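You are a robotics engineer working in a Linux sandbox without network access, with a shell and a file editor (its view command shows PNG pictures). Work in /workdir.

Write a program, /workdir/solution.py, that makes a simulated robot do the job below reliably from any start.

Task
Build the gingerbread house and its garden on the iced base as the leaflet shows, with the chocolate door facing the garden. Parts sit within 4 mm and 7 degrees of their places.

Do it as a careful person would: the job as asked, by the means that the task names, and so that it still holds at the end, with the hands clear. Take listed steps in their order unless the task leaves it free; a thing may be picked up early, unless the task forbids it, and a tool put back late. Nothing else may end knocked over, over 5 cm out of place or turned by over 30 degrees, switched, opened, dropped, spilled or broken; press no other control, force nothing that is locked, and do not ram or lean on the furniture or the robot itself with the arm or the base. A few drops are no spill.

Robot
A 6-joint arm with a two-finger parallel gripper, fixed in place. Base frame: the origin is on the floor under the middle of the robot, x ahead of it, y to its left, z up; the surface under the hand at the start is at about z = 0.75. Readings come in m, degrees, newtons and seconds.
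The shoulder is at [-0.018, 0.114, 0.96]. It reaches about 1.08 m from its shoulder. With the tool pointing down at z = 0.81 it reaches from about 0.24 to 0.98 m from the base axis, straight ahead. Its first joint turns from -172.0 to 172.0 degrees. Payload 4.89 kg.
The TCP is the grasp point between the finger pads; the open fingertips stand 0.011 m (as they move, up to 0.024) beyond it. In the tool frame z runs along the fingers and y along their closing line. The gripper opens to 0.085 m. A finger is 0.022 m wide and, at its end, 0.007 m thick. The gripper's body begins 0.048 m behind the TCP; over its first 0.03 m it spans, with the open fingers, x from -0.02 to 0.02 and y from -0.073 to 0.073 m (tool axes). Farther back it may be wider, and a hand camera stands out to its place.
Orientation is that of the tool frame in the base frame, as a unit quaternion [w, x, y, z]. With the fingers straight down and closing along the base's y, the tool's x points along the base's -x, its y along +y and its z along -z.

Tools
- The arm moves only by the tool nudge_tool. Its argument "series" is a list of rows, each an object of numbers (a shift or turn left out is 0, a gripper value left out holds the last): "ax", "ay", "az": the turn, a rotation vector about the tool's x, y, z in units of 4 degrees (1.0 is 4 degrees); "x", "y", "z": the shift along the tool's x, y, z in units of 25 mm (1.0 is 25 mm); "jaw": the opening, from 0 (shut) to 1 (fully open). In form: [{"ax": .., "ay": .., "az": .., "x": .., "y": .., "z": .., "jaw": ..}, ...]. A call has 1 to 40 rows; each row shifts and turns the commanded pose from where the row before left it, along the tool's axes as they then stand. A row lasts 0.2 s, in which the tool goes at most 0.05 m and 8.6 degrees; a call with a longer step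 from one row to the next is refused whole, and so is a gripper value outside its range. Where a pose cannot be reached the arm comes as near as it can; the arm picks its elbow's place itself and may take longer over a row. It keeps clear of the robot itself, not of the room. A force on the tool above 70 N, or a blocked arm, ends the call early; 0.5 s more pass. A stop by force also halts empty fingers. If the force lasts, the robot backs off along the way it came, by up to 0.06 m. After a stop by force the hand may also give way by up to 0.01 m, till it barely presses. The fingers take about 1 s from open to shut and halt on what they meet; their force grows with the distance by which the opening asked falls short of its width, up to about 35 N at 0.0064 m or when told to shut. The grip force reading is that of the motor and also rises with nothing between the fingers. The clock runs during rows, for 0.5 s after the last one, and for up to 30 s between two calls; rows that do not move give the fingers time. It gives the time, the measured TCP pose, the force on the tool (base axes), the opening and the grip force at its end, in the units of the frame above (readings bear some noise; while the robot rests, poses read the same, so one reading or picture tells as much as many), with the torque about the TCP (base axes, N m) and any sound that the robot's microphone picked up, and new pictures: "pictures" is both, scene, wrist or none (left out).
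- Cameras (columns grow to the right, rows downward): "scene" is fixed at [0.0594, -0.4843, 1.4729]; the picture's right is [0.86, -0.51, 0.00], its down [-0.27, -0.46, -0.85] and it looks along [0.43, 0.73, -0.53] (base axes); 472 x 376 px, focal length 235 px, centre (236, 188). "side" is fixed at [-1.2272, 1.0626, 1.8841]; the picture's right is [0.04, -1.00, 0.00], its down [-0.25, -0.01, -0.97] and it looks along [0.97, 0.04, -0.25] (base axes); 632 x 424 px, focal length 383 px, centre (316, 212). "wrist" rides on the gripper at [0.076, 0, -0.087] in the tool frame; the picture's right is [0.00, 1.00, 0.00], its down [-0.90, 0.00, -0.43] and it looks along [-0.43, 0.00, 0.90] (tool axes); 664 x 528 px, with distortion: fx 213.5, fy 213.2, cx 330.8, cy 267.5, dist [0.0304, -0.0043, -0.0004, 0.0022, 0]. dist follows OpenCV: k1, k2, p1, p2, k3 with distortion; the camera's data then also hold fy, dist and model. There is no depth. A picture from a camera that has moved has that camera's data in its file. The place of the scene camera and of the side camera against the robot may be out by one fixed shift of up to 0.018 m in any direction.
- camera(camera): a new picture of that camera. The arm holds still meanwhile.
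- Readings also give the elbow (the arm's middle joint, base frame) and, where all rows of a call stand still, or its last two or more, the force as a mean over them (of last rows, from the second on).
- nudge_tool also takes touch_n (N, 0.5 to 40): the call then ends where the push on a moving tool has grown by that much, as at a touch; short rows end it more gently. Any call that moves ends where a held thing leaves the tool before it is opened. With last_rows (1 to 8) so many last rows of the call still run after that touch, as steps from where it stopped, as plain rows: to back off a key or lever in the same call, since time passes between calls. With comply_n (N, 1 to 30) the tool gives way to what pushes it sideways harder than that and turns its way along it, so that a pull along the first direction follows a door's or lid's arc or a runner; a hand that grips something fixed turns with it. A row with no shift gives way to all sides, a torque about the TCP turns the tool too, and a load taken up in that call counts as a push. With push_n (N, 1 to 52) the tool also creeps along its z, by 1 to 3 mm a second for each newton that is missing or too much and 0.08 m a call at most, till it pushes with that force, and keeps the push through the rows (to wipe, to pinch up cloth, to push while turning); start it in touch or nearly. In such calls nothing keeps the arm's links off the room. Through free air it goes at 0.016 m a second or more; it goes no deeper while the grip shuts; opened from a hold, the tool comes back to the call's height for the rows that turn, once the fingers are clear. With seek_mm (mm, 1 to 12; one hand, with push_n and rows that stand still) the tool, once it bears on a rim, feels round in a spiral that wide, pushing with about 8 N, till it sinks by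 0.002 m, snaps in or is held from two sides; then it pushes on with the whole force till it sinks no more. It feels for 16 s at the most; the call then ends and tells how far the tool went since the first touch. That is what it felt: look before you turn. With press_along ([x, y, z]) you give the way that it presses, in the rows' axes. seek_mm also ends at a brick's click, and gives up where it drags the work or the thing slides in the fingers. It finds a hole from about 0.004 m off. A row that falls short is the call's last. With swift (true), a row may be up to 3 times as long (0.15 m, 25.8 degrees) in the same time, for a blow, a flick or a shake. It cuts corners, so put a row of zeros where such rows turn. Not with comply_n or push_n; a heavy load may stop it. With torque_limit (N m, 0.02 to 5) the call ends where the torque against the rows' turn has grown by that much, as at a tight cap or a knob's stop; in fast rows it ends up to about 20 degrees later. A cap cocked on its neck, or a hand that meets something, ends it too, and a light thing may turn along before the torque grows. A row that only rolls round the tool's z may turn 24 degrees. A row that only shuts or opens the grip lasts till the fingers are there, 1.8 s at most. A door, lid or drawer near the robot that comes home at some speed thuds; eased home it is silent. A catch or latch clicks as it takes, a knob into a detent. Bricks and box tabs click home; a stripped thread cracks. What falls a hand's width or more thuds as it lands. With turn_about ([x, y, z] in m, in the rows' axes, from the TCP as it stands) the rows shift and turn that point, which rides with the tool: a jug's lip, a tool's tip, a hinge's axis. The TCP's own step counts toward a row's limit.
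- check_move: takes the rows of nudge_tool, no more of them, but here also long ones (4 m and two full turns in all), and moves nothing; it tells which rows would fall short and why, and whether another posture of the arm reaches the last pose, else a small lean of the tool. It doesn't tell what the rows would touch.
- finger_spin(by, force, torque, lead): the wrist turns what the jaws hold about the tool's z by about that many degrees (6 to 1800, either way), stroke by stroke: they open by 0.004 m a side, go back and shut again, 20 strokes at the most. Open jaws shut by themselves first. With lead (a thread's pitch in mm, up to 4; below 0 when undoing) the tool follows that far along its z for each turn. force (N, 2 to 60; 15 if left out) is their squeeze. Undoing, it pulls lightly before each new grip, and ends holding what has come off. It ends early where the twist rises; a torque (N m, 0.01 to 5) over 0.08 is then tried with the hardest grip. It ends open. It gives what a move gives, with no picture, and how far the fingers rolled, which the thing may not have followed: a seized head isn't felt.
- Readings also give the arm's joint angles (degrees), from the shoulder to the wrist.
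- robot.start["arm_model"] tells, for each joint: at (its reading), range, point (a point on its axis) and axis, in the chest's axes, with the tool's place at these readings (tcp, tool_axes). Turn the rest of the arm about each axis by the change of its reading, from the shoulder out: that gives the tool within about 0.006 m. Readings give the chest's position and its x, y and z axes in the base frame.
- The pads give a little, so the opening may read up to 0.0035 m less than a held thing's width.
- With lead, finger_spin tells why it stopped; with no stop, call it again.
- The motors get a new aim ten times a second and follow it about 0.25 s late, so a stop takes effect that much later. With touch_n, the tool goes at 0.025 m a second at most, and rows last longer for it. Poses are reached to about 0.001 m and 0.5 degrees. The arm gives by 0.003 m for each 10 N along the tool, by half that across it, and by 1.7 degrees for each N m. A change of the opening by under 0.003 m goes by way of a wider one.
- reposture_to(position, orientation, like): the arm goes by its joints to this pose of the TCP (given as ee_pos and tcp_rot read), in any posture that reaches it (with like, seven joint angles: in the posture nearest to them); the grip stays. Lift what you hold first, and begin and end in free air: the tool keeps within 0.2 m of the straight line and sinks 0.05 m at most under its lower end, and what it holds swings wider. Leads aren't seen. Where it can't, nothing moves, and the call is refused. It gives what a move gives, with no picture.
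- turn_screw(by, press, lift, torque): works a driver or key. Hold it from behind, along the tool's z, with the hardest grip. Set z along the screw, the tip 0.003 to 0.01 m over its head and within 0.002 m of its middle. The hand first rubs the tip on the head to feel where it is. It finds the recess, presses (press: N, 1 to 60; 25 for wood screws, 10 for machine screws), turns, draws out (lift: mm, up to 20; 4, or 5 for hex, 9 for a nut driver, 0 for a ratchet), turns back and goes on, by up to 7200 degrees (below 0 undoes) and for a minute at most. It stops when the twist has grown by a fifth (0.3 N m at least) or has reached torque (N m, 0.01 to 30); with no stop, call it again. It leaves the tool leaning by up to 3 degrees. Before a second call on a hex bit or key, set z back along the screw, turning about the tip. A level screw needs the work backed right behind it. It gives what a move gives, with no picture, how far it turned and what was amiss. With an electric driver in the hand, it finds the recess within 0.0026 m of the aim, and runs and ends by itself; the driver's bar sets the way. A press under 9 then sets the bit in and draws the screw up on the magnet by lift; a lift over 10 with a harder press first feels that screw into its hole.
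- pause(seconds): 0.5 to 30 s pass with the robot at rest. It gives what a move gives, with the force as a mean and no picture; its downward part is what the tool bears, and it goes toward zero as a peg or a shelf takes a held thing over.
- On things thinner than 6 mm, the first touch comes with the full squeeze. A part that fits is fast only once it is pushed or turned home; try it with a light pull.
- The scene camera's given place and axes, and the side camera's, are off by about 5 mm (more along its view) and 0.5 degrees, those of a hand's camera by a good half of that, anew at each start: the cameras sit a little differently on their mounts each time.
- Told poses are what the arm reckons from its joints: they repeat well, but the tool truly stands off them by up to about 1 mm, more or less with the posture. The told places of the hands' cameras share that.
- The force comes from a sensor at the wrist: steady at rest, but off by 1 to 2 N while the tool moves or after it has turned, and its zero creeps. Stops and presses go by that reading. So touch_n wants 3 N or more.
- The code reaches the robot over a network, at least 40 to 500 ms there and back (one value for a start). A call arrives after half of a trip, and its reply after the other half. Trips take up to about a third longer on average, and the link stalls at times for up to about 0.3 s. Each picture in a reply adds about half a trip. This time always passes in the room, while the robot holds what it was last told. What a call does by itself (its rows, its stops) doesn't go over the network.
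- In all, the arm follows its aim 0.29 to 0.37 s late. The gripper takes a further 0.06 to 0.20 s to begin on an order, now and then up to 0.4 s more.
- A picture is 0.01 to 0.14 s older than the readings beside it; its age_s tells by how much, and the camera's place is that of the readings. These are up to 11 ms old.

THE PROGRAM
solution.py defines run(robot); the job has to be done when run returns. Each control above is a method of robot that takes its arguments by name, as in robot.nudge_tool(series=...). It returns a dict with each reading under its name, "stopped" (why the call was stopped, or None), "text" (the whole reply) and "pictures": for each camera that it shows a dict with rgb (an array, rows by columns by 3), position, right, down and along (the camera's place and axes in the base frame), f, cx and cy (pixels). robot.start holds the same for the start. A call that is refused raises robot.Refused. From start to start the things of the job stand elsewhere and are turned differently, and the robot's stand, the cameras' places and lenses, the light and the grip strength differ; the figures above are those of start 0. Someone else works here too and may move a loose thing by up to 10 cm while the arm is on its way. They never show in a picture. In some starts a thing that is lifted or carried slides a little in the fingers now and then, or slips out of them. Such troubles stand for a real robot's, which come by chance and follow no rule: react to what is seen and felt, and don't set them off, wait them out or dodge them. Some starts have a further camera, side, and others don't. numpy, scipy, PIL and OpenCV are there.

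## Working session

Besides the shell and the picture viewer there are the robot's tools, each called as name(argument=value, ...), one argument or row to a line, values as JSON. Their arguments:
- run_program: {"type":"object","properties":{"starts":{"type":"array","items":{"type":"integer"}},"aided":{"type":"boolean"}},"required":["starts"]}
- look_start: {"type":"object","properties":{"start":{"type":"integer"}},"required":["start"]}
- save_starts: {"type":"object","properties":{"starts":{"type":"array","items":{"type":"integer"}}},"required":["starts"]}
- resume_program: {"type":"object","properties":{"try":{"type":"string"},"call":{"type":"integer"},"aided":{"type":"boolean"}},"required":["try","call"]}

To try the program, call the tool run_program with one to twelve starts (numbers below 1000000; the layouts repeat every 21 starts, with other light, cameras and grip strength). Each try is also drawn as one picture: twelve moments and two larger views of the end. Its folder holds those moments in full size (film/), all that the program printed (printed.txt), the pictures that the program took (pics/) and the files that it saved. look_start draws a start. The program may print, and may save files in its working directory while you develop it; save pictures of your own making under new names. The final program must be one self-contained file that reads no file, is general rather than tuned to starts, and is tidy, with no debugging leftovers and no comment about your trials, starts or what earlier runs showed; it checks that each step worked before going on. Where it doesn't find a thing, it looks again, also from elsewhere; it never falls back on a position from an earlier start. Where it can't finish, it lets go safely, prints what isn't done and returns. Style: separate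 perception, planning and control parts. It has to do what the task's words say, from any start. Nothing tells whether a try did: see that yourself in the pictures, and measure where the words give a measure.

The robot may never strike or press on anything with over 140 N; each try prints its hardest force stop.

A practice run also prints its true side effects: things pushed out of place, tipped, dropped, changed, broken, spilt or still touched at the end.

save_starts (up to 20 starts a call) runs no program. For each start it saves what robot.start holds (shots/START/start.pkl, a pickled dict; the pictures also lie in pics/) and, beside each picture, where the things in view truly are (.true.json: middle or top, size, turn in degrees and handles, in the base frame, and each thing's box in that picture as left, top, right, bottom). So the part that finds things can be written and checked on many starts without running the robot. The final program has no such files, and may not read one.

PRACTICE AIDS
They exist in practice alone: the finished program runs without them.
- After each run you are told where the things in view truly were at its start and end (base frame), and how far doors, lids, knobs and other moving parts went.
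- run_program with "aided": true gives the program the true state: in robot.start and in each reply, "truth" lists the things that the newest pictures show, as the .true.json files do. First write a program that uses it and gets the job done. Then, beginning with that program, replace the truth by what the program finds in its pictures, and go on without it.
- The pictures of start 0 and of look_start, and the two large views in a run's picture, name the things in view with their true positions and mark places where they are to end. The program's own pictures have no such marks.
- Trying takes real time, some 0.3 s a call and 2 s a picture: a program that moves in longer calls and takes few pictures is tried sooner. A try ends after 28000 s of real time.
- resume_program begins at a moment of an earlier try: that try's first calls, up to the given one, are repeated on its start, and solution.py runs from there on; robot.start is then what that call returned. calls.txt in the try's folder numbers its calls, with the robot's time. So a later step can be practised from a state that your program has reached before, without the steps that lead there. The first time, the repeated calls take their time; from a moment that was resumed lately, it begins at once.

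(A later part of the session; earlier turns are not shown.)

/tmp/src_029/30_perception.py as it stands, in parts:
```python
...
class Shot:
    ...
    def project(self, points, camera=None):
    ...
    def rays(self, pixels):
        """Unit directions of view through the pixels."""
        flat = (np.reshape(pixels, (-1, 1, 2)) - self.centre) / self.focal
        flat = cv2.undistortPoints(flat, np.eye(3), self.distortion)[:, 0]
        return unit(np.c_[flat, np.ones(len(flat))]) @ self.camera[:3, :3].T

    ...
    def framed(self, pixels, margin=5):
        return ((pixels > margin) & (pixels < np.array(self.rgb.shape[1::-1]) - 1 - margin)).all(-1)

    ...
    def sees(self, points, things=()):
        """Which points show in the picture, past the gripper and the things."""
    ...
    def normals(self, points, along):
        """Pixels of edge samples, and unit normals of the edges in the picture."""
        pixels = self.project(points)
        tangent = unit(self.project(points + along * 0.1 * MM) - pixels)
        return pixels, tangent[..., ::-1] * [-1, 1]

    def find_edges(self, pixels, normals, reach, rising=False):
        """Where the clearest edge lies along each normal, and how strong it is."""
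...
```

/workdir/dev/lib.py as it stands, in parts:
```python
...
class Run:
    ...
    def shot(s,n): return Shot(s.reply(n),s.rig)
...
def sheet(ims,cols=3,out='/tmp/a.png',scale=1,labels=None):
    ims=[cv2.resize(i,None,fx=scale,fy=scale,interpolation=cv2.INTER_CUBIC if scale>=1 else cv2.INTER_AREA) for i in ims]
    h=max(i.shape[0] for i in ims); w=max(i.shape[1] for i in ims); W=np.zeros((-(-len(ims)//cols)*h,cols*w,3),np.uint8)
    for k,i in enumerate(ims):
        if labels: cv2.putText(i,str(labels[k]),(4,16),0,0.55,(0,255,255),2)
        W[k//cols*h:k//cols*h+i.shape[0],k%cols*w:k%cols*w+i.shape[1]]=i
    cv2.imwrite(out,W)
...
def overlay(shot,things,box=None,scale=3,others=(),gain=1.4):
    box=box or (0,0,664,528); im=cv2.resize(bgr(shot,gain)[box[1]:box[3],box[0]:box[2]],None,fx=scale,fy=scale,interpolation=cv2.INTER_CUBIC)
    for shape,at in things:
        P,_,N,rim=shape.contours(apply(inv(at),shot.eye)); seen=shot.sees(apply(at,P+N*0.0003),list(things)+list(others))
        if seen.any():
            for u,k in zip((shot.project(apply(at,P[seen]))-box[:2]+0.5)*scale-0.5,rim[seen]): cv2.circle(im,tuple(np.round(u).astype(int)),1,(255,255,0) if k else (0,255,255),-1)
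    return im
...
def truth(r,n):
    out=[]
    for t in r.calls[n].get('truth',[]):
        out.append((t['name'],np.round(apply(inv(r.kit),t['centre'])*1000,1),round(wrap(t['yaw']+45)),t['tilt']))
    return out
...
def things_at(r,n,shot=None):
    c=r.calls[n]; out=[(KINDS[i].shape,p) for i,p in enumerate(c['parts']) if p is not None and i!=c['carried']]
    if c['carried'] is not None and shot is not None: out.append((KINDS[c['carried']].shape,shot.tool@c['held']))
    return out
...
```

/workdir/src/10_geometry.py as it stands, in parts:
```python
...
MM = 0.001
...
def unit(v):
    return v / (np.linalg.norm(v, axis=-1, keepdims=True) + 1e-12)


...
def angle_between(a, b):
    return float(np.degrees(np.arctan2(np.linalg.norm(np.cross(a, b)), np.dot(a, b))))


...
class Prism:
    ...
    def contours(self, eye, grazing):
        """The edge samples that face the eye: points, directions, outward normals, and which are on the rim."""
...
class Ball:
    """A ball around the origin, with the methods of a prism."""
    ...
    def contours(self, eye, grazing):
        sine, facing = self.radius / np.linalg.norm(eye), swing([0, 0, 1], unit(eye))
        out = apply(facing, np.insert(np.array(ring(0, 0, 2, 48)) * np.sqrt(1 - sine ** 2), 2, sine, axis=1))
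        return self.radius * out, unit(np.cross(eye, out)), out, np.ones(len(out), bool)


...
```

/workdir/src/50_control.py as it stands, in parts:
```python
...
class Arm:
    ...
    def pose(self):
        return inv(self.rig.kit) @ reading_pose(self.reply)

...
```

View /tmp/a.png

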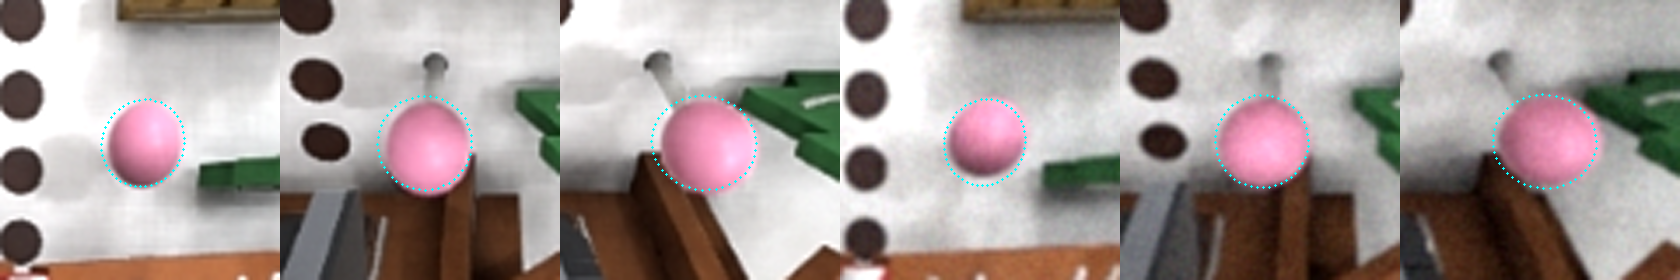

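```bash
cd /workdir/dev && cat > /tmp/t.py <<'E'
from lib import *
def outline(s,c,R=0.0115):
    eye=s.eye-c; P,A,N,_=Ball(R*2000).contours(eye,0.2); P=P+c
    seen=s.sees(P); px,nr=s.normals(P,A); f,st=s.find_edges(px,nr,2.5)
    return f[seen&(st>4)]
def ell(v,axis,shots,fs,same=False):
    c=v[:3]*MM; a,b=v[3]*MM,(v[3] if same else v[4])*MM; out=[]
    M=np.eye(3)/a+np.outer(axis,axis)*(1/b-1/a)
    for s,f in zip(shots,fs):
        d=unit(s.rays(f)@M); e=(s.eye-c)@M
        out.append((np.linalg.norm(np.cross(d,e),axis=1)-1)*a/MM)
    return np.concatenate(out)
for k,st in [(30,112),(30,113),(30,114),(30,115),(30,116),(30,117),(29,106),(29,108),(29,110)]:
    r=Run(k,st)
    for i in (9,10):
        n=next(n for n,c in r.calls.items() if c['parts'][i] is not None); pose=r.calls[n]['parts'][i]
        ns=[m for m in r.pics if m<n][-3:]; shots=[r.shot(m) for m in ns]; fs=[outline(s,pose[:3,3]) for s in shots]
        res=least_squares(ell,np.r_[pose[:3,3]/MM,11.5,11.5],args=(pose[:3,2],shots,fs),loss='cauchy',f_scale=0.25)
        print(st,i,'tilt %.0f'%angle_between(pose[:3,2],[0,0,1]),'z %.1f'%res.x[2],'d',(pose[:3,:3].T@(res.x[:3]-pose[:3,3]/MM)).round(1),'a,b',(2*res.x[3:]).round(1),'rms %.2f'%np.median(np.abs(res.fun)),len(res.fun))
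r=Run(30,113); ims=[]
for n in (254,271,272,401):
    n=max(m for m in r.pics if m<=n); s=r.shot(n)
    for p in r.calls[n]['parts'][9:11]:
        if p is not None:
            u=s.project(p[None,:3,3])[0].astype(int)
            if s.framed(u,60) and len(ims)<4: ims.append(overlay(s,[],(u[0]-50,u[1]-55,u[0]+50,u[1]+35),4))
sheet(ims,4)
E
python3 - < /tmp/t.py
```

```text
112 9 tilt 80 z -5.9 d [ 0.20  0.00 -0.10] a,b [ 23.90  24.30] rms 0.22 144
112 10 tilt 80 z -5.6 d [ 0.50 -0.00 -0.10] a,b [ 24.20  23.90] rms 0.11 144
113 9 tilt 80 z -6.0 d [-0.00 -0.10 -0.00] a,b [ 23.50  24.50] rms 0.31 133
113 10 tilt 73 z -5.4 d [-0.20  0.00 -0.10] a,b [ 24.10  24.10] rms 0.12 144
114 9 tilt 80 z -5.4 d [ 0.60  0.10 -0.10] a,b [ 23.70  24.40] rms 0.19 136
114 10 tilt 80 z -5.4 d [ 0.70 -0.00 -0.10] a,b [ 24.20  23.90] rms 0.13 144
115 9 tilt 80 z -5.8 d [ 0.20  0.00 -0.10] a,b [ 23.80  24.40] rms 0.15 144
115 10 tilt 80 z -5.3 d [ 0.80 -0.00 -0.00] a,b [ 24.00  24.20] rms 0.10 144
116 9 tilt 80 z -5.2 d [ 0.80  0.10  0.10] a,b [ 24.00  24.00] rms 0.15 144
116 10 tilt 80 z -5.5 d [ 0.60 -0.00 -0.00] a,b [ 24.10  24.10] rms 0.15 144
117 9 tilt 80 z -5.1 d [ 0.90  0.00 -0.10] a,b [ 24.00  24.50] rms 0.13 144
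117 10 tilt 86 z -12.8 d [-0.00  0.00 -0.00] a,b [ 24.10  24.20] rms 0.13 141
106 9 tilt 80 z -6.1 d [-0.00 -0.00  0.10] a,b [ 24.20  24.00] rms 0.16 133
106 10 tilt 80 z -5.1 d [ 1.00 -0.10 -0.10] a,b [ 23.50  24.40] rms 0.15 144
108 9 tilt 69 z -6.7 d [-0.40 -0.10 -0.30] a,b [ 24.20  24.30] rms 0.15 143
108 10 tilt 0 z 34.4 d [ 0.00 -0.20  0.40] a,b [ 23.70  23.60] rms 0.16 144
110 9 tilt 80 z -5.7 d [ 0.30  0.00 -0.10] a,b [ 24.00  24.30] rms 0.13 144
110 10 tilt 80 z -5.5 d [ 0.50 -0.00 -0.00] a,b [ 24.10  23.90] rms 0.11 144
```

View /tmp/a.png

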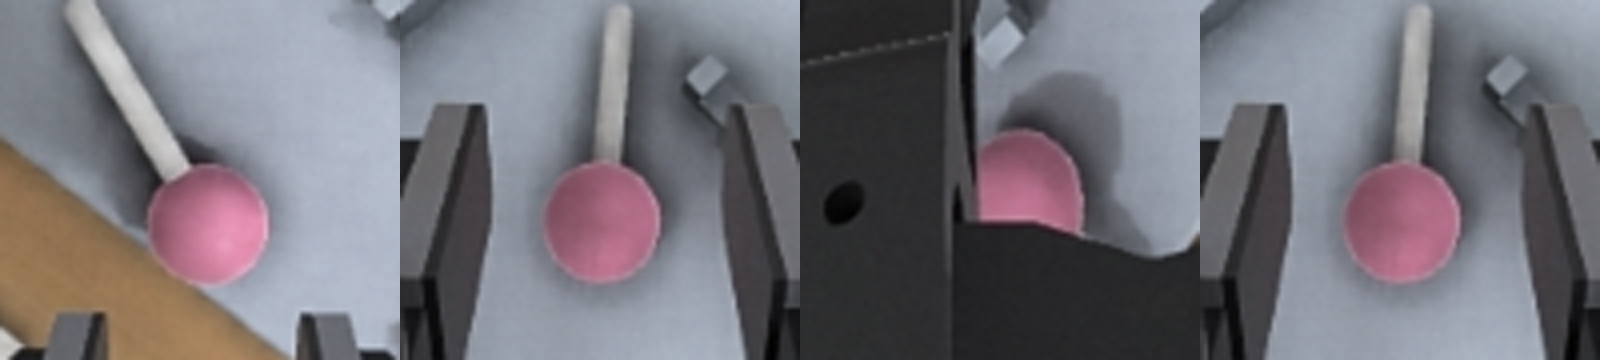

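```bash
cd /workdir/dev && cat > /tmp/t.py <<'E'
from lib import *
def outline(s,c,others,R=0.0118):
    eye=s.eye-c; P,A,N,_=Ball(R*2000).contours(eye,0.2); P=P+c
    seen=s.sees(P,others); px,nr=s.normals(P,A); f,st=s.find_edges(px,nr,2.5)
    return f[seen&(st>3)]
def sph(v,shots,fs):
    return np.concatenate([np.linalg.norm(np.cross(s.rays(f),s.eye-v[:3]*MM),axis=1)/MM-v[3] for s,f in zip(shots,fs)])
for st,ns in [(113,(468,469,470)),(115,(392,393,394)),(117,(509,510,511)),(117,(563,564,565))]:
    r=Run(30,st)
    for x in (-36,36):
        for mode in ('gamma','linear','chroma'):
            shots=[r.shot(n) for n in ns]
            for s in shots:
                if mode=='linear': s.rgb=(200*(s.rgb/200)**2.2).astype(np.float32)
                if mode=='chroma': s.rgb=np.repeat((600*(s.rgb[...,0]-s.rgb[...,1])/(s.rgb.sum(-1)+20))[...,None],3,-1).astype(np.float32)
            v=np.array([x,-58,38.6,12.])
            for _ in range(3):
                fs=[outline(s,v[:3]*MM,things_at(r,ns[0])[:9]) for s in shots]
                res=least_squares(sph,v,args=(shots,fs),loss='cauchy',f_scale=0.5); v=res.x
            print(st,x,mode,(v-[x,-58,38.6,0]).round(1),'mad %.2f'%np.median(np.abs(res.fun)),end=' | ')
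        print([ (t[1][:2]-[x,-58]).round(1).tolist()+[t[3]] for t in truth(r,ns[1]) if 'pop' in t[0] and abs(t[1][0]-x)<9])
E
python3 - < /tmp/t.py | sed 's/  */ /g; s/0 / /g'
```

```text
113 -36 gamma [-0.7 0.5 1.5 11.40] mad 0.33 | 113 -36 linear [-0.7 0.5 1.3 11.40] mad 0.31 | 113 -36 chroma [-0.7 0.5 1.7 11.10] mad 0.46 | [[0.0, 1.0, 0]]
113 36 gamma [-0.4 0.3 1.1 11.80] mad 0.14 | 113 36 linear [-0.3 0.3 0.9 11.80] mad 0.16 | 113 36 chroma [-0.5 0.1 1.6 11.70] mad 0.21 | [[0.8, 0.1, 0]]
115 -36 gamma [ 0.6 -0.1 1.3 11.50] mad 0.2 | 115 -36 linear [ 0.5 -0.1 1.0 11.50] mad 0.22 | 115 -36 chroma [ 0.6 -0.4 1.6 11.40] mad 0.32 | [[0.0, -0.1, 0]]
115 36 gamma [-0.2 -0.2 1.2 11.50] mad 0.31 | 115 36 linear [-0.3 -0.2 1.0 11.50] mad 0.27 | 115 36 chroma [-0.5 -0.3 1.8 11.30] mad 0.36 | [[-1.3, 0.1, 0]]
117 -36 gamma [-0.6 -1.0 1.5 11.50] mad 0.36 | 117 -36 linear [-0.6 -1.0 1.1 11.50] mad 0.26 | 117 -36 chroma [-0.7 -1.3 1.9 11.10] mad 0.4 | [[-0.1, -1.1, 0]]
117 36 gamma [-0.6 -1.1 -0.8 11.70] mad 0.8 | 117 36 linear [ 0.8 1.4 -2.2 11.90] mad 0.91 | 117 36 chroma [-0.1 0.0 0.5 11.70] mad 0.98 | [[-2.8, -1.2, 5]]
117 -36 gamma [-0.8 -1.1 1.4 11.50] mad 0.25 | 117 -36 linear [-0.7 -1.0 1.1 11.50] mad 0.2 | 117 -36 chroma [-0.9 -1.2 1.9 11.20] mad 0.32 | [[-0.1, -1.1, 0]]
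117 36 gamma [-0.8 -1.2 0.1 11.50] mad 0.21 | 117 36 linear [-0.8 -1.1 -0.2 11.60] mad 0.19 | 117 36 chroma [-0.9 -1.4 0.7 11.30] mad 0.32 | [[-1.4, -1.2, 1]]
```

```bash
cd /workdir; wc -l src/*; cat src/10_geometry.py src/20_kit.py
```

```text
  240 src/10_geometry.py
  248 src/20_kit.py
  270 src/30_perception.py
  308 src/35_parts.py
  277 src/40_planning.py
   99 src/50_control.py
  378 src/60_job.py
   43 src/90_debug.py
 1863 total
"""Builds the gingerbread house and its garden on the iced base.

Parts: geometry, kit model, perception, planning, control, job.
Poses are 4x4 matrices, lengths are metres and angles degrees.  The kit frame has its origin in the
middle of the iced top, z up, and the garden on its -y side.
"""
from contextlib import suppress
from copy import copy
from dataclasses import dataclass, field, replace
from functools import cached_property, lru_cache
from itertools import pairwise, product

import cv2
import numpy as np
from scipy.ndimage import binary_fill_holes, gaussian_filter1d, maximum_filter1d
from scipy.optimize import least_squares
from scipy.spatial.transform import Rotation

MM = 0.001


# ======================================================================================== geometry

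def shift(x=0.0, y=0.0, z=0.0):
    T = np.eye(4)
    T[:3, 3] = x, y, z
    return T


def turn(x=0.0, y=0.0, z=0.0):
    """The pose that turns by this rotation vector."""
    T = np.eye(4)
    T[:3, :3] = cv2.Rodrigues(np.radians([x, y, z]))[0]
    return T


def step(v):
    """The pose for six numbers: a shift in millimetres and a rotation vector."""
    return shift(*np.multiply(v[:3], MM)) @ turn(*v[3:])


def steps(rows):
    """The poses for many such rows at once."""
    poses = np.tile(np.eye(4), (len(rows), 1, 1))
    poses[:, :3, :3] = Rotation.from_rotvec(rows[:, 3:], degrees=True).as_matrix()
    poses[:, :3, 3] = rows[:, :3] * MM
    return poses


def rotvec(T):
    return Rotation.from_matrix(T[:3, :3]).as_rotvec(degrees=True)


def inv(T):
    return np.linalg.inv(T)


def apply(T, points):
    """The points as one pose, or each of a stack of poses, places them."""
    return np.asarray(points) @ T[..., :3, :3].swapaxes(-1, -2) + (T[:3, 3] if T.ndim == 2 else T[:, None, :3, 3])


def unit(v):
    return v / (np.linalg.norm(v, axis=-1, keepdims=True) + 1e-12)


def wrap(angle, around=0.0):
    return (angle - around + 180.0) % 360.0 - 180.0 + around


def bearing(v):
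    return float(np.degrees(np.arctan2(v[1], v[0])))


def swing(a, b):
    """The shortest turn that takes direction a to direction b."""
    axis = np.cross(a, b) + [1e-9, 0, 0]
    return turn(*axis / np.linalg.norm(axis) * angle_between(a, b))


def angle_between(a, b):
    return float(np.degrees(np.arctan2(np.linalg.norm(np.cross(a, b)), np.dot(a, b))))


def apart(a, b):
    """How far two poses are from each other: distance and angle."""
    return np.linalg.norm(a[:3, 3] - b[:3, 3]), np.linalg.norm(rotvec(inv(a) @ b))


def cross2(a, b):
    return a[..., 0] * b[..., 1] - a[..., 1] * b[..., 0]


def grid(*axes):
    """Every combination of the values, one to a row."""
    return np.stack(np.meshgrid(*axes, indexing="ij"), -1).reshape(-1, len(axes))


def between(a, b, count):
    return a + (b - a) * np.arange(1, count + 1)[:, None] / (count + 1)


class Prism:
    """An outline (x, z) drawn out from y = near to y = far, all in millimetres, set at `frame`."""

    def __init__(self, outline, near, far, frame=np.eye(4)):
        corners = np.array(outline, float) * MM
        if cross2(corners, np.roll(corners, -1, 0)).sum() < 0:
            corners = corners[::-1]
        self.corners, self.sides = corners, np.roll(corners, -1, 0) - corners
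        self.near, self.far = near * MM, far * MM
        self.frame, self.into = frame, inv(frame)
        self.vertices = self.lift(corners, [self.near, self.far])

    def lift(self, flat, depths):
        return apply(self.frame, np.vstack([np.insert(flat, 1, y, axis=1) for y in depths]))

    def covers(self, q):
        """Whether the points (x, z) lie within the outline."""
        a, d = self.corners - q[:, None], self.sides
        straddles = (a[..., 1] > 0) != (a[..., 1] + d[:, 1] > 0)
        return (straddles & (cross2(a, d) * d[:, 1] > 0)).sum(1) % 2 == 1

    def blocks(self, points, eye):
        """Whether the prism lies between each point and the eye."""
        p = apply(self.into, points)
        d = apply(self.into, eye) - p
        t = (np.array([self.near, self.far]) - p[:, 1:2]) / (d[:, 1:2] + 1e-12)
        t0, t1 = np.maximum(t.min(1), 0), np.minimum(t.max(1), 1)
        start, way = (p + t0[:, None] * d)[:, ::2], ((t1 - t0)[:, None] * d)[:, None, ::2]
        a = self.corners - start[:, None]
        det = cross2(way, self.sides) + 1e-18
        s, u = cross2(a, self.sides) / det, cross2(a, way) / det
        return (t1 > t0) & (((s > 0) & (s < 1) & (u >= 0) & (u < 1)).any(1) | self.covers(start))

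    def skin(self, spacing=3 * MM):
        """Points all over the surface."""
        cover = lambda a, b: np.linspace(a, b, int(np.linalg.norm(b - a) / spacing) + 2)
        rim = np.vstack([cover(a, a + side) for a, side in zip(self.corners, self.sides)])
        face = grid(*map(cover, self.corners.min(0), self.corners.max(0)))
        return np.vstack([self.lift(rim, cover(self.near, self.far)),
                          self.lift(face[self.covers(face)], [self.near, self.far])])

    def patches(self, spacing):
        """Patches that cover the surface: their middles, and their normals times their areas."""
        spread = lambda a, b: np.linspace(a, b, 2 * int(np.linalg.norm(b - a) / spacing) + 3)[1::2]
        face = grid(*map(spread, self.corners.min(0), self.corners.max(0)))
        face, area = face[self.covers(face)], cross2(self.corners, self.sides).sum() / 2
        pieces = [(self.lift(face, [y]), [0, side * area, 0]) for y, side in ((self.near, -1), (self.far, 1))]
        pieces += [(self.lift(spread(a, a + (x, z)), spread(self.near, self.far)), np.multiply([z, 0, -x], self.far - self.near))
                   for a, (x, z) in zip(self.corners, self.sides)]
        return np.array([(point, self.frame[:3, :3] @ normal / len(points)) for points, normal in pieces for point in points])

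    @cached_property
    def edges(self):
        """Samples on the edges: points, directions, and the normals of the two faces that meet there."""
        n = len(self.corners)
        normals = np.insert(unit(self.sides[:, ::-1] * [1, -1]), 1, 0, axis=1) @ self.frame[:3, :3].T
        near, far, axis = self.vertices[:n], self.vertices[n:], self.frame[:3, 1]
        rows = []
        for i in range(n):
            for a, b, other, least in ((near[i], near[(i + 1) % n], -axis, 1), (far[i], far[(i + 1) % n], axis, 1),
                                       (near[i], far[i], normals[i - 1], 4)):
                count = max(least, int(np.linalg.norm(b - a) / (3 * MM)))
                rows += [(point, unit(b - a), normals[i], other) for point in between(a, b, count)]
        return np.array(rows).transpose(1, 0, 2)

    def contours(self, eye, grazing):
        """The edge samples that face the eye: points, directions, outward normals, and which are on the rim."""
        points, along, first, second = self.edges
        a, b = ((unit(eye - points) * normal).sum(1) for normal in (first, second))
        rim = (a > 0) != (b > 0)
        keep = rim | ((np.minimum(a, b) > grazing) & ((first * second).sum(1) < 0.85))
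        return points[keep], along[keep], unit(first + second)[keep], rim[keep]


class Ball:
    """A ball around the origin, with the methods of a prism."""

    def __init__(self, diameter):
        self.radius = diameter / 2 * MM
        self.vertices = self.skin(self.radius / 2)

    def blocks(self, points, eye):
        way = unit(eye - points)
        t = -(points * way).sum(1)
        return (t > 0) & (np.linalg.norm(points + t[:, None] * way, axis=1) < self.radius)

    def skin(self, spacing=3 * MM):
        count = int(4 * np.pi * (self.radius / spacing) ** 2)
        z, angle = np.linspace(-1, 1, count), np.arange(count) * np.pi * (3 - np.sqrt(5))
        return self.radius * np.c_[np.sqrt(1 - z * z) * np.cos(angle), np.sqrt(1 - z * z) * np.sin(angle), z]

    def contours(self, eye, grazing):
        sine, facing = self.radius / np.linalg.norm(eye), swing([0, 0, 1], unit(eye))
        out = apply(facing, np.insert(np.array(ring(0, 0, 2, 48)) * np.sqrt(1 - sine ** 2), 2, sine, axis=1))
        return self.radius * out, unit(np.cross(eye, out)), out, np.ones(len(out), bool)


class Shape:
    """A rigid thing made of prisms and balls; the `rough` ones are too inexact to give contours."""

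    def __init__(self, *exact, rough=()):
        self.exact, self.solids = exact, [*exact, *rough]

    @cached_property
    def skin(self):
        return np.vstack([solid.skin() for solid in self.solids])

    @cached_property
    def middle(self):
        return shift(*(self.skin.min(0) + self.skin.max(0)) / 2)

    @cached_property
    def size(self):
        return np.ptp(self.skin, axis=0).max()

    def contours(self, eye, grazing=0.2):
        return [np.concatenate(column) for column in zip(*(solid.contours(eye, grazing) for solid in self.exact))]


LYING = np.eye(4)[[0, 2, 1, 3]]      # frame of a prism with outline (x, y), drawn along z
SIDEWAYS = np.eye(4)[[1, 0, 2, 3]]   # frame of a prism with outline (y, z), drawn along x


def mirrored(half):
    return list(half) + [(-x, z) for x, z in reversed(half) if x]


def oblong(x, y, width, length):
    return [(x + i * width / 2, y + j * length / 2) for i, j in ((-1, -1), (1, -1), (1, 1), (-1, 1))]


def ring(x, y, diameter, count=24):
    angles = np.arange(count) * 2 * np.pi / count
    return [(x + diameter / 2 * np.cos(a), y + diameter / 2 * np.sin(a)) for a in angles]


def block(x, y, width, length, bottom, top):
    return Prism(oblong(x, y, width, length), bottom, top, LYING)


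# ======================================================================================== the hand

FULL_OPENING = 0.085
CAMERA_BODY = Shape(Prism([(37, -145), (37, -120), (62, -92), (91, -78), (106, -112)], -18, 18))
WRIST_JOINT, WRIST_LENGTH = Ball(130).skin(8 * MM), 0.242
DOWN = turn(y=180)


def hand(x, y, z, heading, lean=0.0):
    """A tool pose.  The camera looks toward `heading`; `lean` swings the fingers that way."""
    return shift(x, y, z) @ turn(z=heading) @ turn(y=-lean) @ DOWN


def heading_of(tool):
    return bearing(-(inv(swing([0, 0, -1], tool[:3, 2])) @ tool)[:3, 0])


def withdrawn(tool, distance):
    """The tool pose from which the fingers come to a grip, and to which they leave it."""
    return shift(z=distance) @ tool if abs(tool[2, 1]) < 0.1 else tool @ shift(z=-distance)


def fingertip(opening):
    """How far the fingertips stand beyond the TCP."""
    return np.sqrt(0.0575 ** 2 - (opening / 2 - 0.0057) ** 2) - 0.033


@lru_cache(None)
def gripper(opening):
    """The gripper's shape in the tool frame."""
    h, t = opening / 2 / MM, fingertip(opening) / MM
    knuckle = np.interp(opening, [0, 0.04, 0.085], [55, 61, 62]), np.interp(opening, [0, 0.085], [-63, -87])
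    finger = [(h, t), (h + 8, t), (h + 14, t - 22), (h + 15, t - 37), (h, t - 37)]
    joint = [(h, t - 37), (h + 20, t - 37), (h + 32, t - 47), (knuckle[0] + 7, knuckle[1] + 3),
             (knuckle[0] + 5, knuckle[1] - 7), (20, -90), (7, -78), (h, t - 50)]
    link = [(h + 1, t - 40), (h + 14, t - 40), (20, -78), (7, -78)]
    prisms = [Prism(ring(0, 0, 78, 12), -190, -66, LYING), block(0, 0, 38, 36, -66, -50),
              block(-48, 0, 21, 44, -135, -85)]
    for side in (-1, 1):
        for outline, half in ((finger, 11), (joint, 14), (link, 19.5)):
            prisms.append(Prism([(side * y, z) for y, z in outline], -half, half, SIDEWAYS))
    return Shape(*prisms)


@dataclass(frozen=True)
class Pinch:
    """How the fingers close on a part.  Lengths are in millimetres."""
    width: float         # of the part there
    asked: float         # the opening to ask for; less could crush the part
    snug: float          # the widest opening at which it is held well
    firm: float = 0.0    # the least grip force, in newtons, with which it is

    def opening(self, play):
        return round(min((self.width + play) * MM, FULL_OPENING), 4)


@dataclass(eq=False)
class Grip:
    """A way to hold a part."""
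    tool: np.ndarray     # in the part's frame
    pinch: Pinch
    cost: float
    final: bool          # whether the part can be set into its place with it


def grip_at(frame, pinch, heading, lean=0, aside=0, depth=0, cost=0.0, final=False):
    """The grip from the frame's +z side whose fingertips end `depth` millimetres past its origin."""
    reach = shift(aside * MM, 0, depth * MM - fingertip(pinch.width * MM))
    return Grip(frame @ hand(0, 0, 0, heading, lean) @ reach, pinch, cost, final)


# ======================================================================================= kit model

BASE_HEIGHT = 0.776                      # of the iced top over the floor, roughly
BOARD, TABLE = -18 * MM, -26 * MM        # in the kit frame
SLOT = -11.4 * MM                        # the floor of the base's slots and holes
ROOM_WALL = 0.44                         # its x in the kit frame
PITCH = 38.0                             # of the roof
BALL_RADIUS, STICK = 12 * MM, 50 * MM    # of a cake pop; the stick is counted from the ball's middle

BASE = Shape(block(0, 0, 240, 250, -18, 0))
BASE_SLOTS = [oblong(side * x, y, width, length) for side in (-1, 1)
              for x, y, width, length in ((43, 40, 9.1, 126.6), (86, -50, 21.6, 9.1), (62, -103, 61.6, 9.1))]
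BASE_HOLES = [ring(side * 36, -58, 6.8, 8) for side in (-1, 1)]
BASE_PATH = [ring(0, -28 - 24 * k, 15.9, 16) for k in range(4)]
RACKS = -180, -225, -275, -325, 180, 225, 275, 320
POP_STAND = [(x * MM, -50 * MM, -16 * MM) for x in (220, 280)]
POP_HOLES = [(x * MM, -58 * MM, SLOT) for x in (-36, 36)]
FIXTURES = Shape(block(250, -50, 100, 28, -18, -4),
                 *[block(x, y, 8, 6, -18, -4) for x in (205, 295) for y in (-139, -121)],
                 *[block(x + side * 7, 55, 5, 50, -18, -7) for x in RACKS for side in (-1, 1)])
LEAFLET = Shape(Prism([(158, -26), (250, 245), (420, 245), (420, -26)], -300, 300, SIDEWAYS))

UPRIGHT, POP_LYING = np.eye(4), turn(y=-79.6)
FLAT, ON_END = [turn(x=90), turn(x=-90)], [turn(y=90), turn(y=-90)]


@dataclass(eq=False)
class Kind:
    """A kind of part.  Lengths are in millimetres."""
    name: str
    shape: Shape
    tint: tuple          # its shares of red and green under white light
    grips: list
    stances: list        # how it can rest on a level surface
    lead_in: float       # the way that it goes into its place
    foot: tuple          # a point that has to meet its place exactly, and so has its mirror image
    leeway: float = 0.6  # by how much the foot may miss and yet go in
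    stray: tuple = (4, 2, 0.5, 0.3, 0.3, 1.5)    # how it may be off where it stands: shifts and turns in its own axes
    slide: tuple = (4, 0.05, 4, 0.05, 5, 0.05)   # how it may move in the fingers, in the tool's axes

    @property
    def feet(self):
        return np.multiply(self.foot, [[1, 1, 1], [-1, -1, 1]]) * MM


def on_slope(down, up):
    """The point of a gable that is `down` its slope from the apex and `up` off that slope."""
    c, s = np.cos(np.radians(PITCH)), np.sin(np.radians(PITCH))
    return down * c + up * s, 101 - down * s + up * c


def plate(name, half_outline, tint, faces, tips, edges, stances=(), **more):
    """A flat biscuit.  It is set into its place by its faces, with the fingertips at one of the heights `tips`, the
    lower the better.  Fallen over, it is taken by its `edges`, each given as a point (x, z), the closing line's angle to z there, and the pinch."""
    shape = Shape(Prism(mirrored(half_outline), -4, 4))
    grips = [grip_at(shift(z=tip * MM), faces, heading, cost=(tip - tips[0]) / 2.5, final=True)
             for tip, heading in grid(tips, (0, 180))]
    for way, depth, heading in grid(np.arange(0, 360, 22.5), (30, 20), (0, 180)):
        frame = shape.middle @ turn(y=way)
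        points = apply(inv(frame), shape.skin)
        rim = points[np.abs(points[:, 0]) < 11 * MM, 2].max() / MM
        grips.append(grip_at(frame, faces, heading, depth=depth - rim, cost=7 - depth / 5))
    for rank, ((x, z), way, pinch) in enumerate(edges):
        for face, side, lean, bite, heading in grid((0, 180), (1, -1)[:1 + bool(x)], (-48, -38, 0, 38, 48), (6.3, 4.8, 3.3), (0, 180)):
            if bite > 4 or not lean:
                frame = turn(z=face) @ shift(side * x * MM, 0, z * MM) @ turn(y=side * way) @ turn(x=90) @ shift(z=(4 - bite) * MM)
                grips.append(grip_at(frame, pinch, heading, lean, -11 * np.sign(lean), cost=1 + rank + 4 * (6.3 - bite)))
    return Kind(name, shape, tint, grips, [UPRIGHT, *stances, *FLAT], **more)


def pop_grips(pinch):
    """Grips on the ball.  A lying pop has to be taken aslant from behind, so that it can be stood up."""
    lying = inv(POP_LYING)
    return [*[grip_at(lying, pinch, 180 + off, lean, 4, 7.5, abs(off) / 14 + abs(lean + 42) / 10, True)
              for off, lean in grid((-24, -12, 0, 12, 24), (-36, -44, -52))],
            *[grip_at(lying, pinch, heading + off, 0, aside, 9, abs(off) / 12 + abs(aside) / 2)
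              for heading, off, aside in grid((0, 180), range(-45, 46, 15), (-6, 0, 6))
              if np.tan(np.radians(abs(off))) * (13 + (aside if heading else -aside)) < 9.5],     # clear of the stick
            *[grip_at(UPRIGHT, pinch, heading, 0, 0, 9, final=True) for heading in range(0, 360, 30)]]


GINGER = 0.51, 0.305
STURDY, FRAIL = Pinch(8, 4.5, 8.3, 4), Pinch(8, 7.3, 8.3, 1.6)
WALL = plate("wall", [(61, 0), (62.5, 1.5), (62.5, 73), (49.8, 73), (47.7, 70.5), (47.7, 38), (38.3, 38), (38.3, 70.5), (36.6, 73)],
             GINGER, STURDY, (33, 40, 46, 50, 55), [((x, 36.5), 0, Pinch(73, 66.5, 73, 2.5)) for x in (24, 0, 56)], ON_END,
             lead_in=12, foot=(61, 0, 0))
GABLE = plate("gable", [(36, 0), (38.3, 3), (38.3, 28), (47.7, 28), (47.7, 3), (50, 0), (62.5, 0), (62.5, 52.2),
                        on_slope(53.6, 0), on_slope(53.6, 8), on_slope(52.3, 11.7), on_slope(42.5, 11.7), on_slope(40.4, 8),
                        on_slope(40.4, 0), (0, 101)],
              GINGER, STURDY, (59, 67, 75), [(on_slope(47, 7.5), 90 + PITCH, Pinch(13.3, 9.5, 13.6, 5))], lead_in=62, foot=(43, 0, 0))
TREE = plate("tree", [(10, 0), (10, 19), (26, 19), (12.3, 41), (19.5, 41), (6.3, 61), (12.7, 61), (0, 82)],
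             (0.25, 0.475), FRAIL, (55,),
             [((0, z), 90, Pinch(width, width - 3, width, 1.6)) for z, width in ((41, 39), (61, 25.4), (19, 52))],
             lead_in=12, foot=(10, 0, 0))
FENCE = plate("fence", [(28.5, 0), (30, 1.5), (30, 38.5), (24, 45), (18, 38.5), (18, 28), (14, 28), (14, 38.5), (8, 45),
                        (2, 38.5), (2, 28)],
              (0.445, 0.355), FRAIL, (17, 25),
              [((0, 27), 90, Pinch(60, 56.5, 60, 1.6)), ((0, 14), 90, Pinch(60, 56.5, 60, 1.6)),
               *[((x, 22.5), 0, Pinch(45, 42, 45, 1.6)) for x in (0, 16)]], lead_in=12, foot=(29, 0, 0))
PLATES = WALL, GABLE, TREE, FENCE
ROOF = Kind("roof panel", Shape(block(0, 0, 92, 136, 0, 8), rough=[Prism(ring(0, 0, 22, 12), 8, 28, LYING)]), GINGER,
            [grip_at(shift(z=11 * MM), Pinch(22, 19, 22.6, 3), heading, final=heading % 180 == 90)
             for heading in range(0, 360, 45)],
            [UPRIGHT], lead_in=11, foot=(0, 43, 0), stray=(4, 4, 0.7, 0.3, 0.3, 3), slide=(3, 0.5, 3, 2, 5, 5))
CANDY = Kind("candy stick", Shape(Prism(ring(0, 0, 12), -65, 65)), (0.6, 0.19),
             [grip_at(shift(y=along * MM), Pinch(12, 10.1, 12.3, 1.5), heading, depth=2.5, cost=abs(along) / 8,
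                      final=abs(along) <= 30) for along, heading in grid((0, -15, 15, -30, 30, -55, 55), (90, 270))],
             [UPRIGHT], lead_in=4, foot=(0, 20, -6), stray=(4, 4, 0.7, 0.3, 0.01, 3), slide=(6, 0.2, 3, 0.01, 5, 0.5))
POP = Kind("cake pop", Shape(Ball(24), Prism(ring(0, 0, 6, 16), -50, -11, LYING)), (0.42, 0.26),
           pop_grips(Pinch(23.2, 21.8, 22.4)), [POP_LYING], lead_in=12, foot=(0, 0, -50),
           stray=(1.5, 1.5, 0.6, 2, 2, 0.01), leeway=3)
BALL = replace(POP, shape=Shape(POP.shape.solids[0]))


def stands(pose):
    return angle_between(pose[:3, 2], [0, 0, 1]) < 3


def ready(kind, pose):
    """Whether a part rests so that, once gripped, it is known well enough to go straight to its place."""
    if kind is POP:
        return abs(pose[2, 2] - POP_LYING[2, 2]) < 1e-4 or pose[2, 2] > 0.97
    return kind not in PLATES or stands(pose)


def settled(kind, pose, base):
    """A pose as seen, evened out by what is known of how such a part rests."""
    if kind is POP:
        socket = min(np.vstack([POP_STAND, apply(base, POP_HOLES)]), key=lambda at: np.linalg.norm(pose[:3, 3] - at))
        if np.linalg.norm(pose[:3, 3] - socket - [0, 0, STICK]) < 10 * MM:
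            return shift(*socket) @ swing([0, 0, 1], pose[:3, 3] - socket) @ shift(z=STICK)
        pose = pose @ turn(z=bearing(pose[2]))
    if kind is CANDY:
        pose = pose @ turn(y=bearing(pose[2, [2, 0]]))
    middle = shift(*(pose @ kind.shape.middle)[:3, 3])
    for stance in kind.stances:
        up = pose[:3, :3] @ stance[2, :3]
        even = middle @ swing(up, [0, 0, 1]) @ inv(middle) @ pose
        gap = min(apply(even, kind.shape.skin)[:, 2].min() - np.array([TABLE, BOARD, 0]), key=abs)
        if angle_between(up, [0, 0, 1]) < 4 and abs(gap) < 1.5 * MM:
            return shift(z=-gap) @ even
    return pose


@dataclass(eq=False)
class Part:
    """A part, where it is thought to be, and the poses on the base in which it would sit right."""
    kind: Kind
    pose: np.ndarray
    seats: list
    missing: bool = False        # then its pose only tells where to look first
    seated: bool = False
    misses: int = 0              # of its place
    settings: int = 0            # how often it was let go there
    failed: list = field(default_factory=list)   # the grips that did not hold it


def leaflet():
    """The parts in the order of building.  Their first poses only tell where to look for them."""
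    def at(x, y, z, yaw=0):
        return shift(x * MM, y * MM, z * MM) @ turn(z=yaw)

    def spun(seat, count=2):
        return [seat @ turn(z=360 * k / count) for k in range(count)]

    racks, sides = iter(at(x, 55, -18, 90) for x in RACKS), (1, -1)
    (eave, height), floor = on_slope(47, 0), SLOT / MM
    return [*[Part(WALL, next(racks), spun(at(43 * side, 40, floor, 90))) for side in sides],
            Part(GABLE, next(racks), [at(0, -3, 0)]), Part(GABLE, next(racks), spun(at(0, 83, 0))),
            *[Part(ROOF, at(x, -110, -18), spun(at(eave * side, 40, height) @ turn(y=PITCH * side)))
              for x, side in zip((-195, -320), sides)],
            Part(CANDY, at(250, -130, -6, 90), spun(at(0, 40, 108.8))),
            *[Part(TREE, next(racks), spun(at(-86 * side, -50, floor))) for side in sides],
            *[Part(POP, at(200, -100, 0), spun(shift(*hole) @ shift(z=STICK), 24), missing=True) for hole in POP_HOLES],
            *[Part(FENCE, next(racks), spun(at(-62 * side, -103, floor))) for side in sides]]
```

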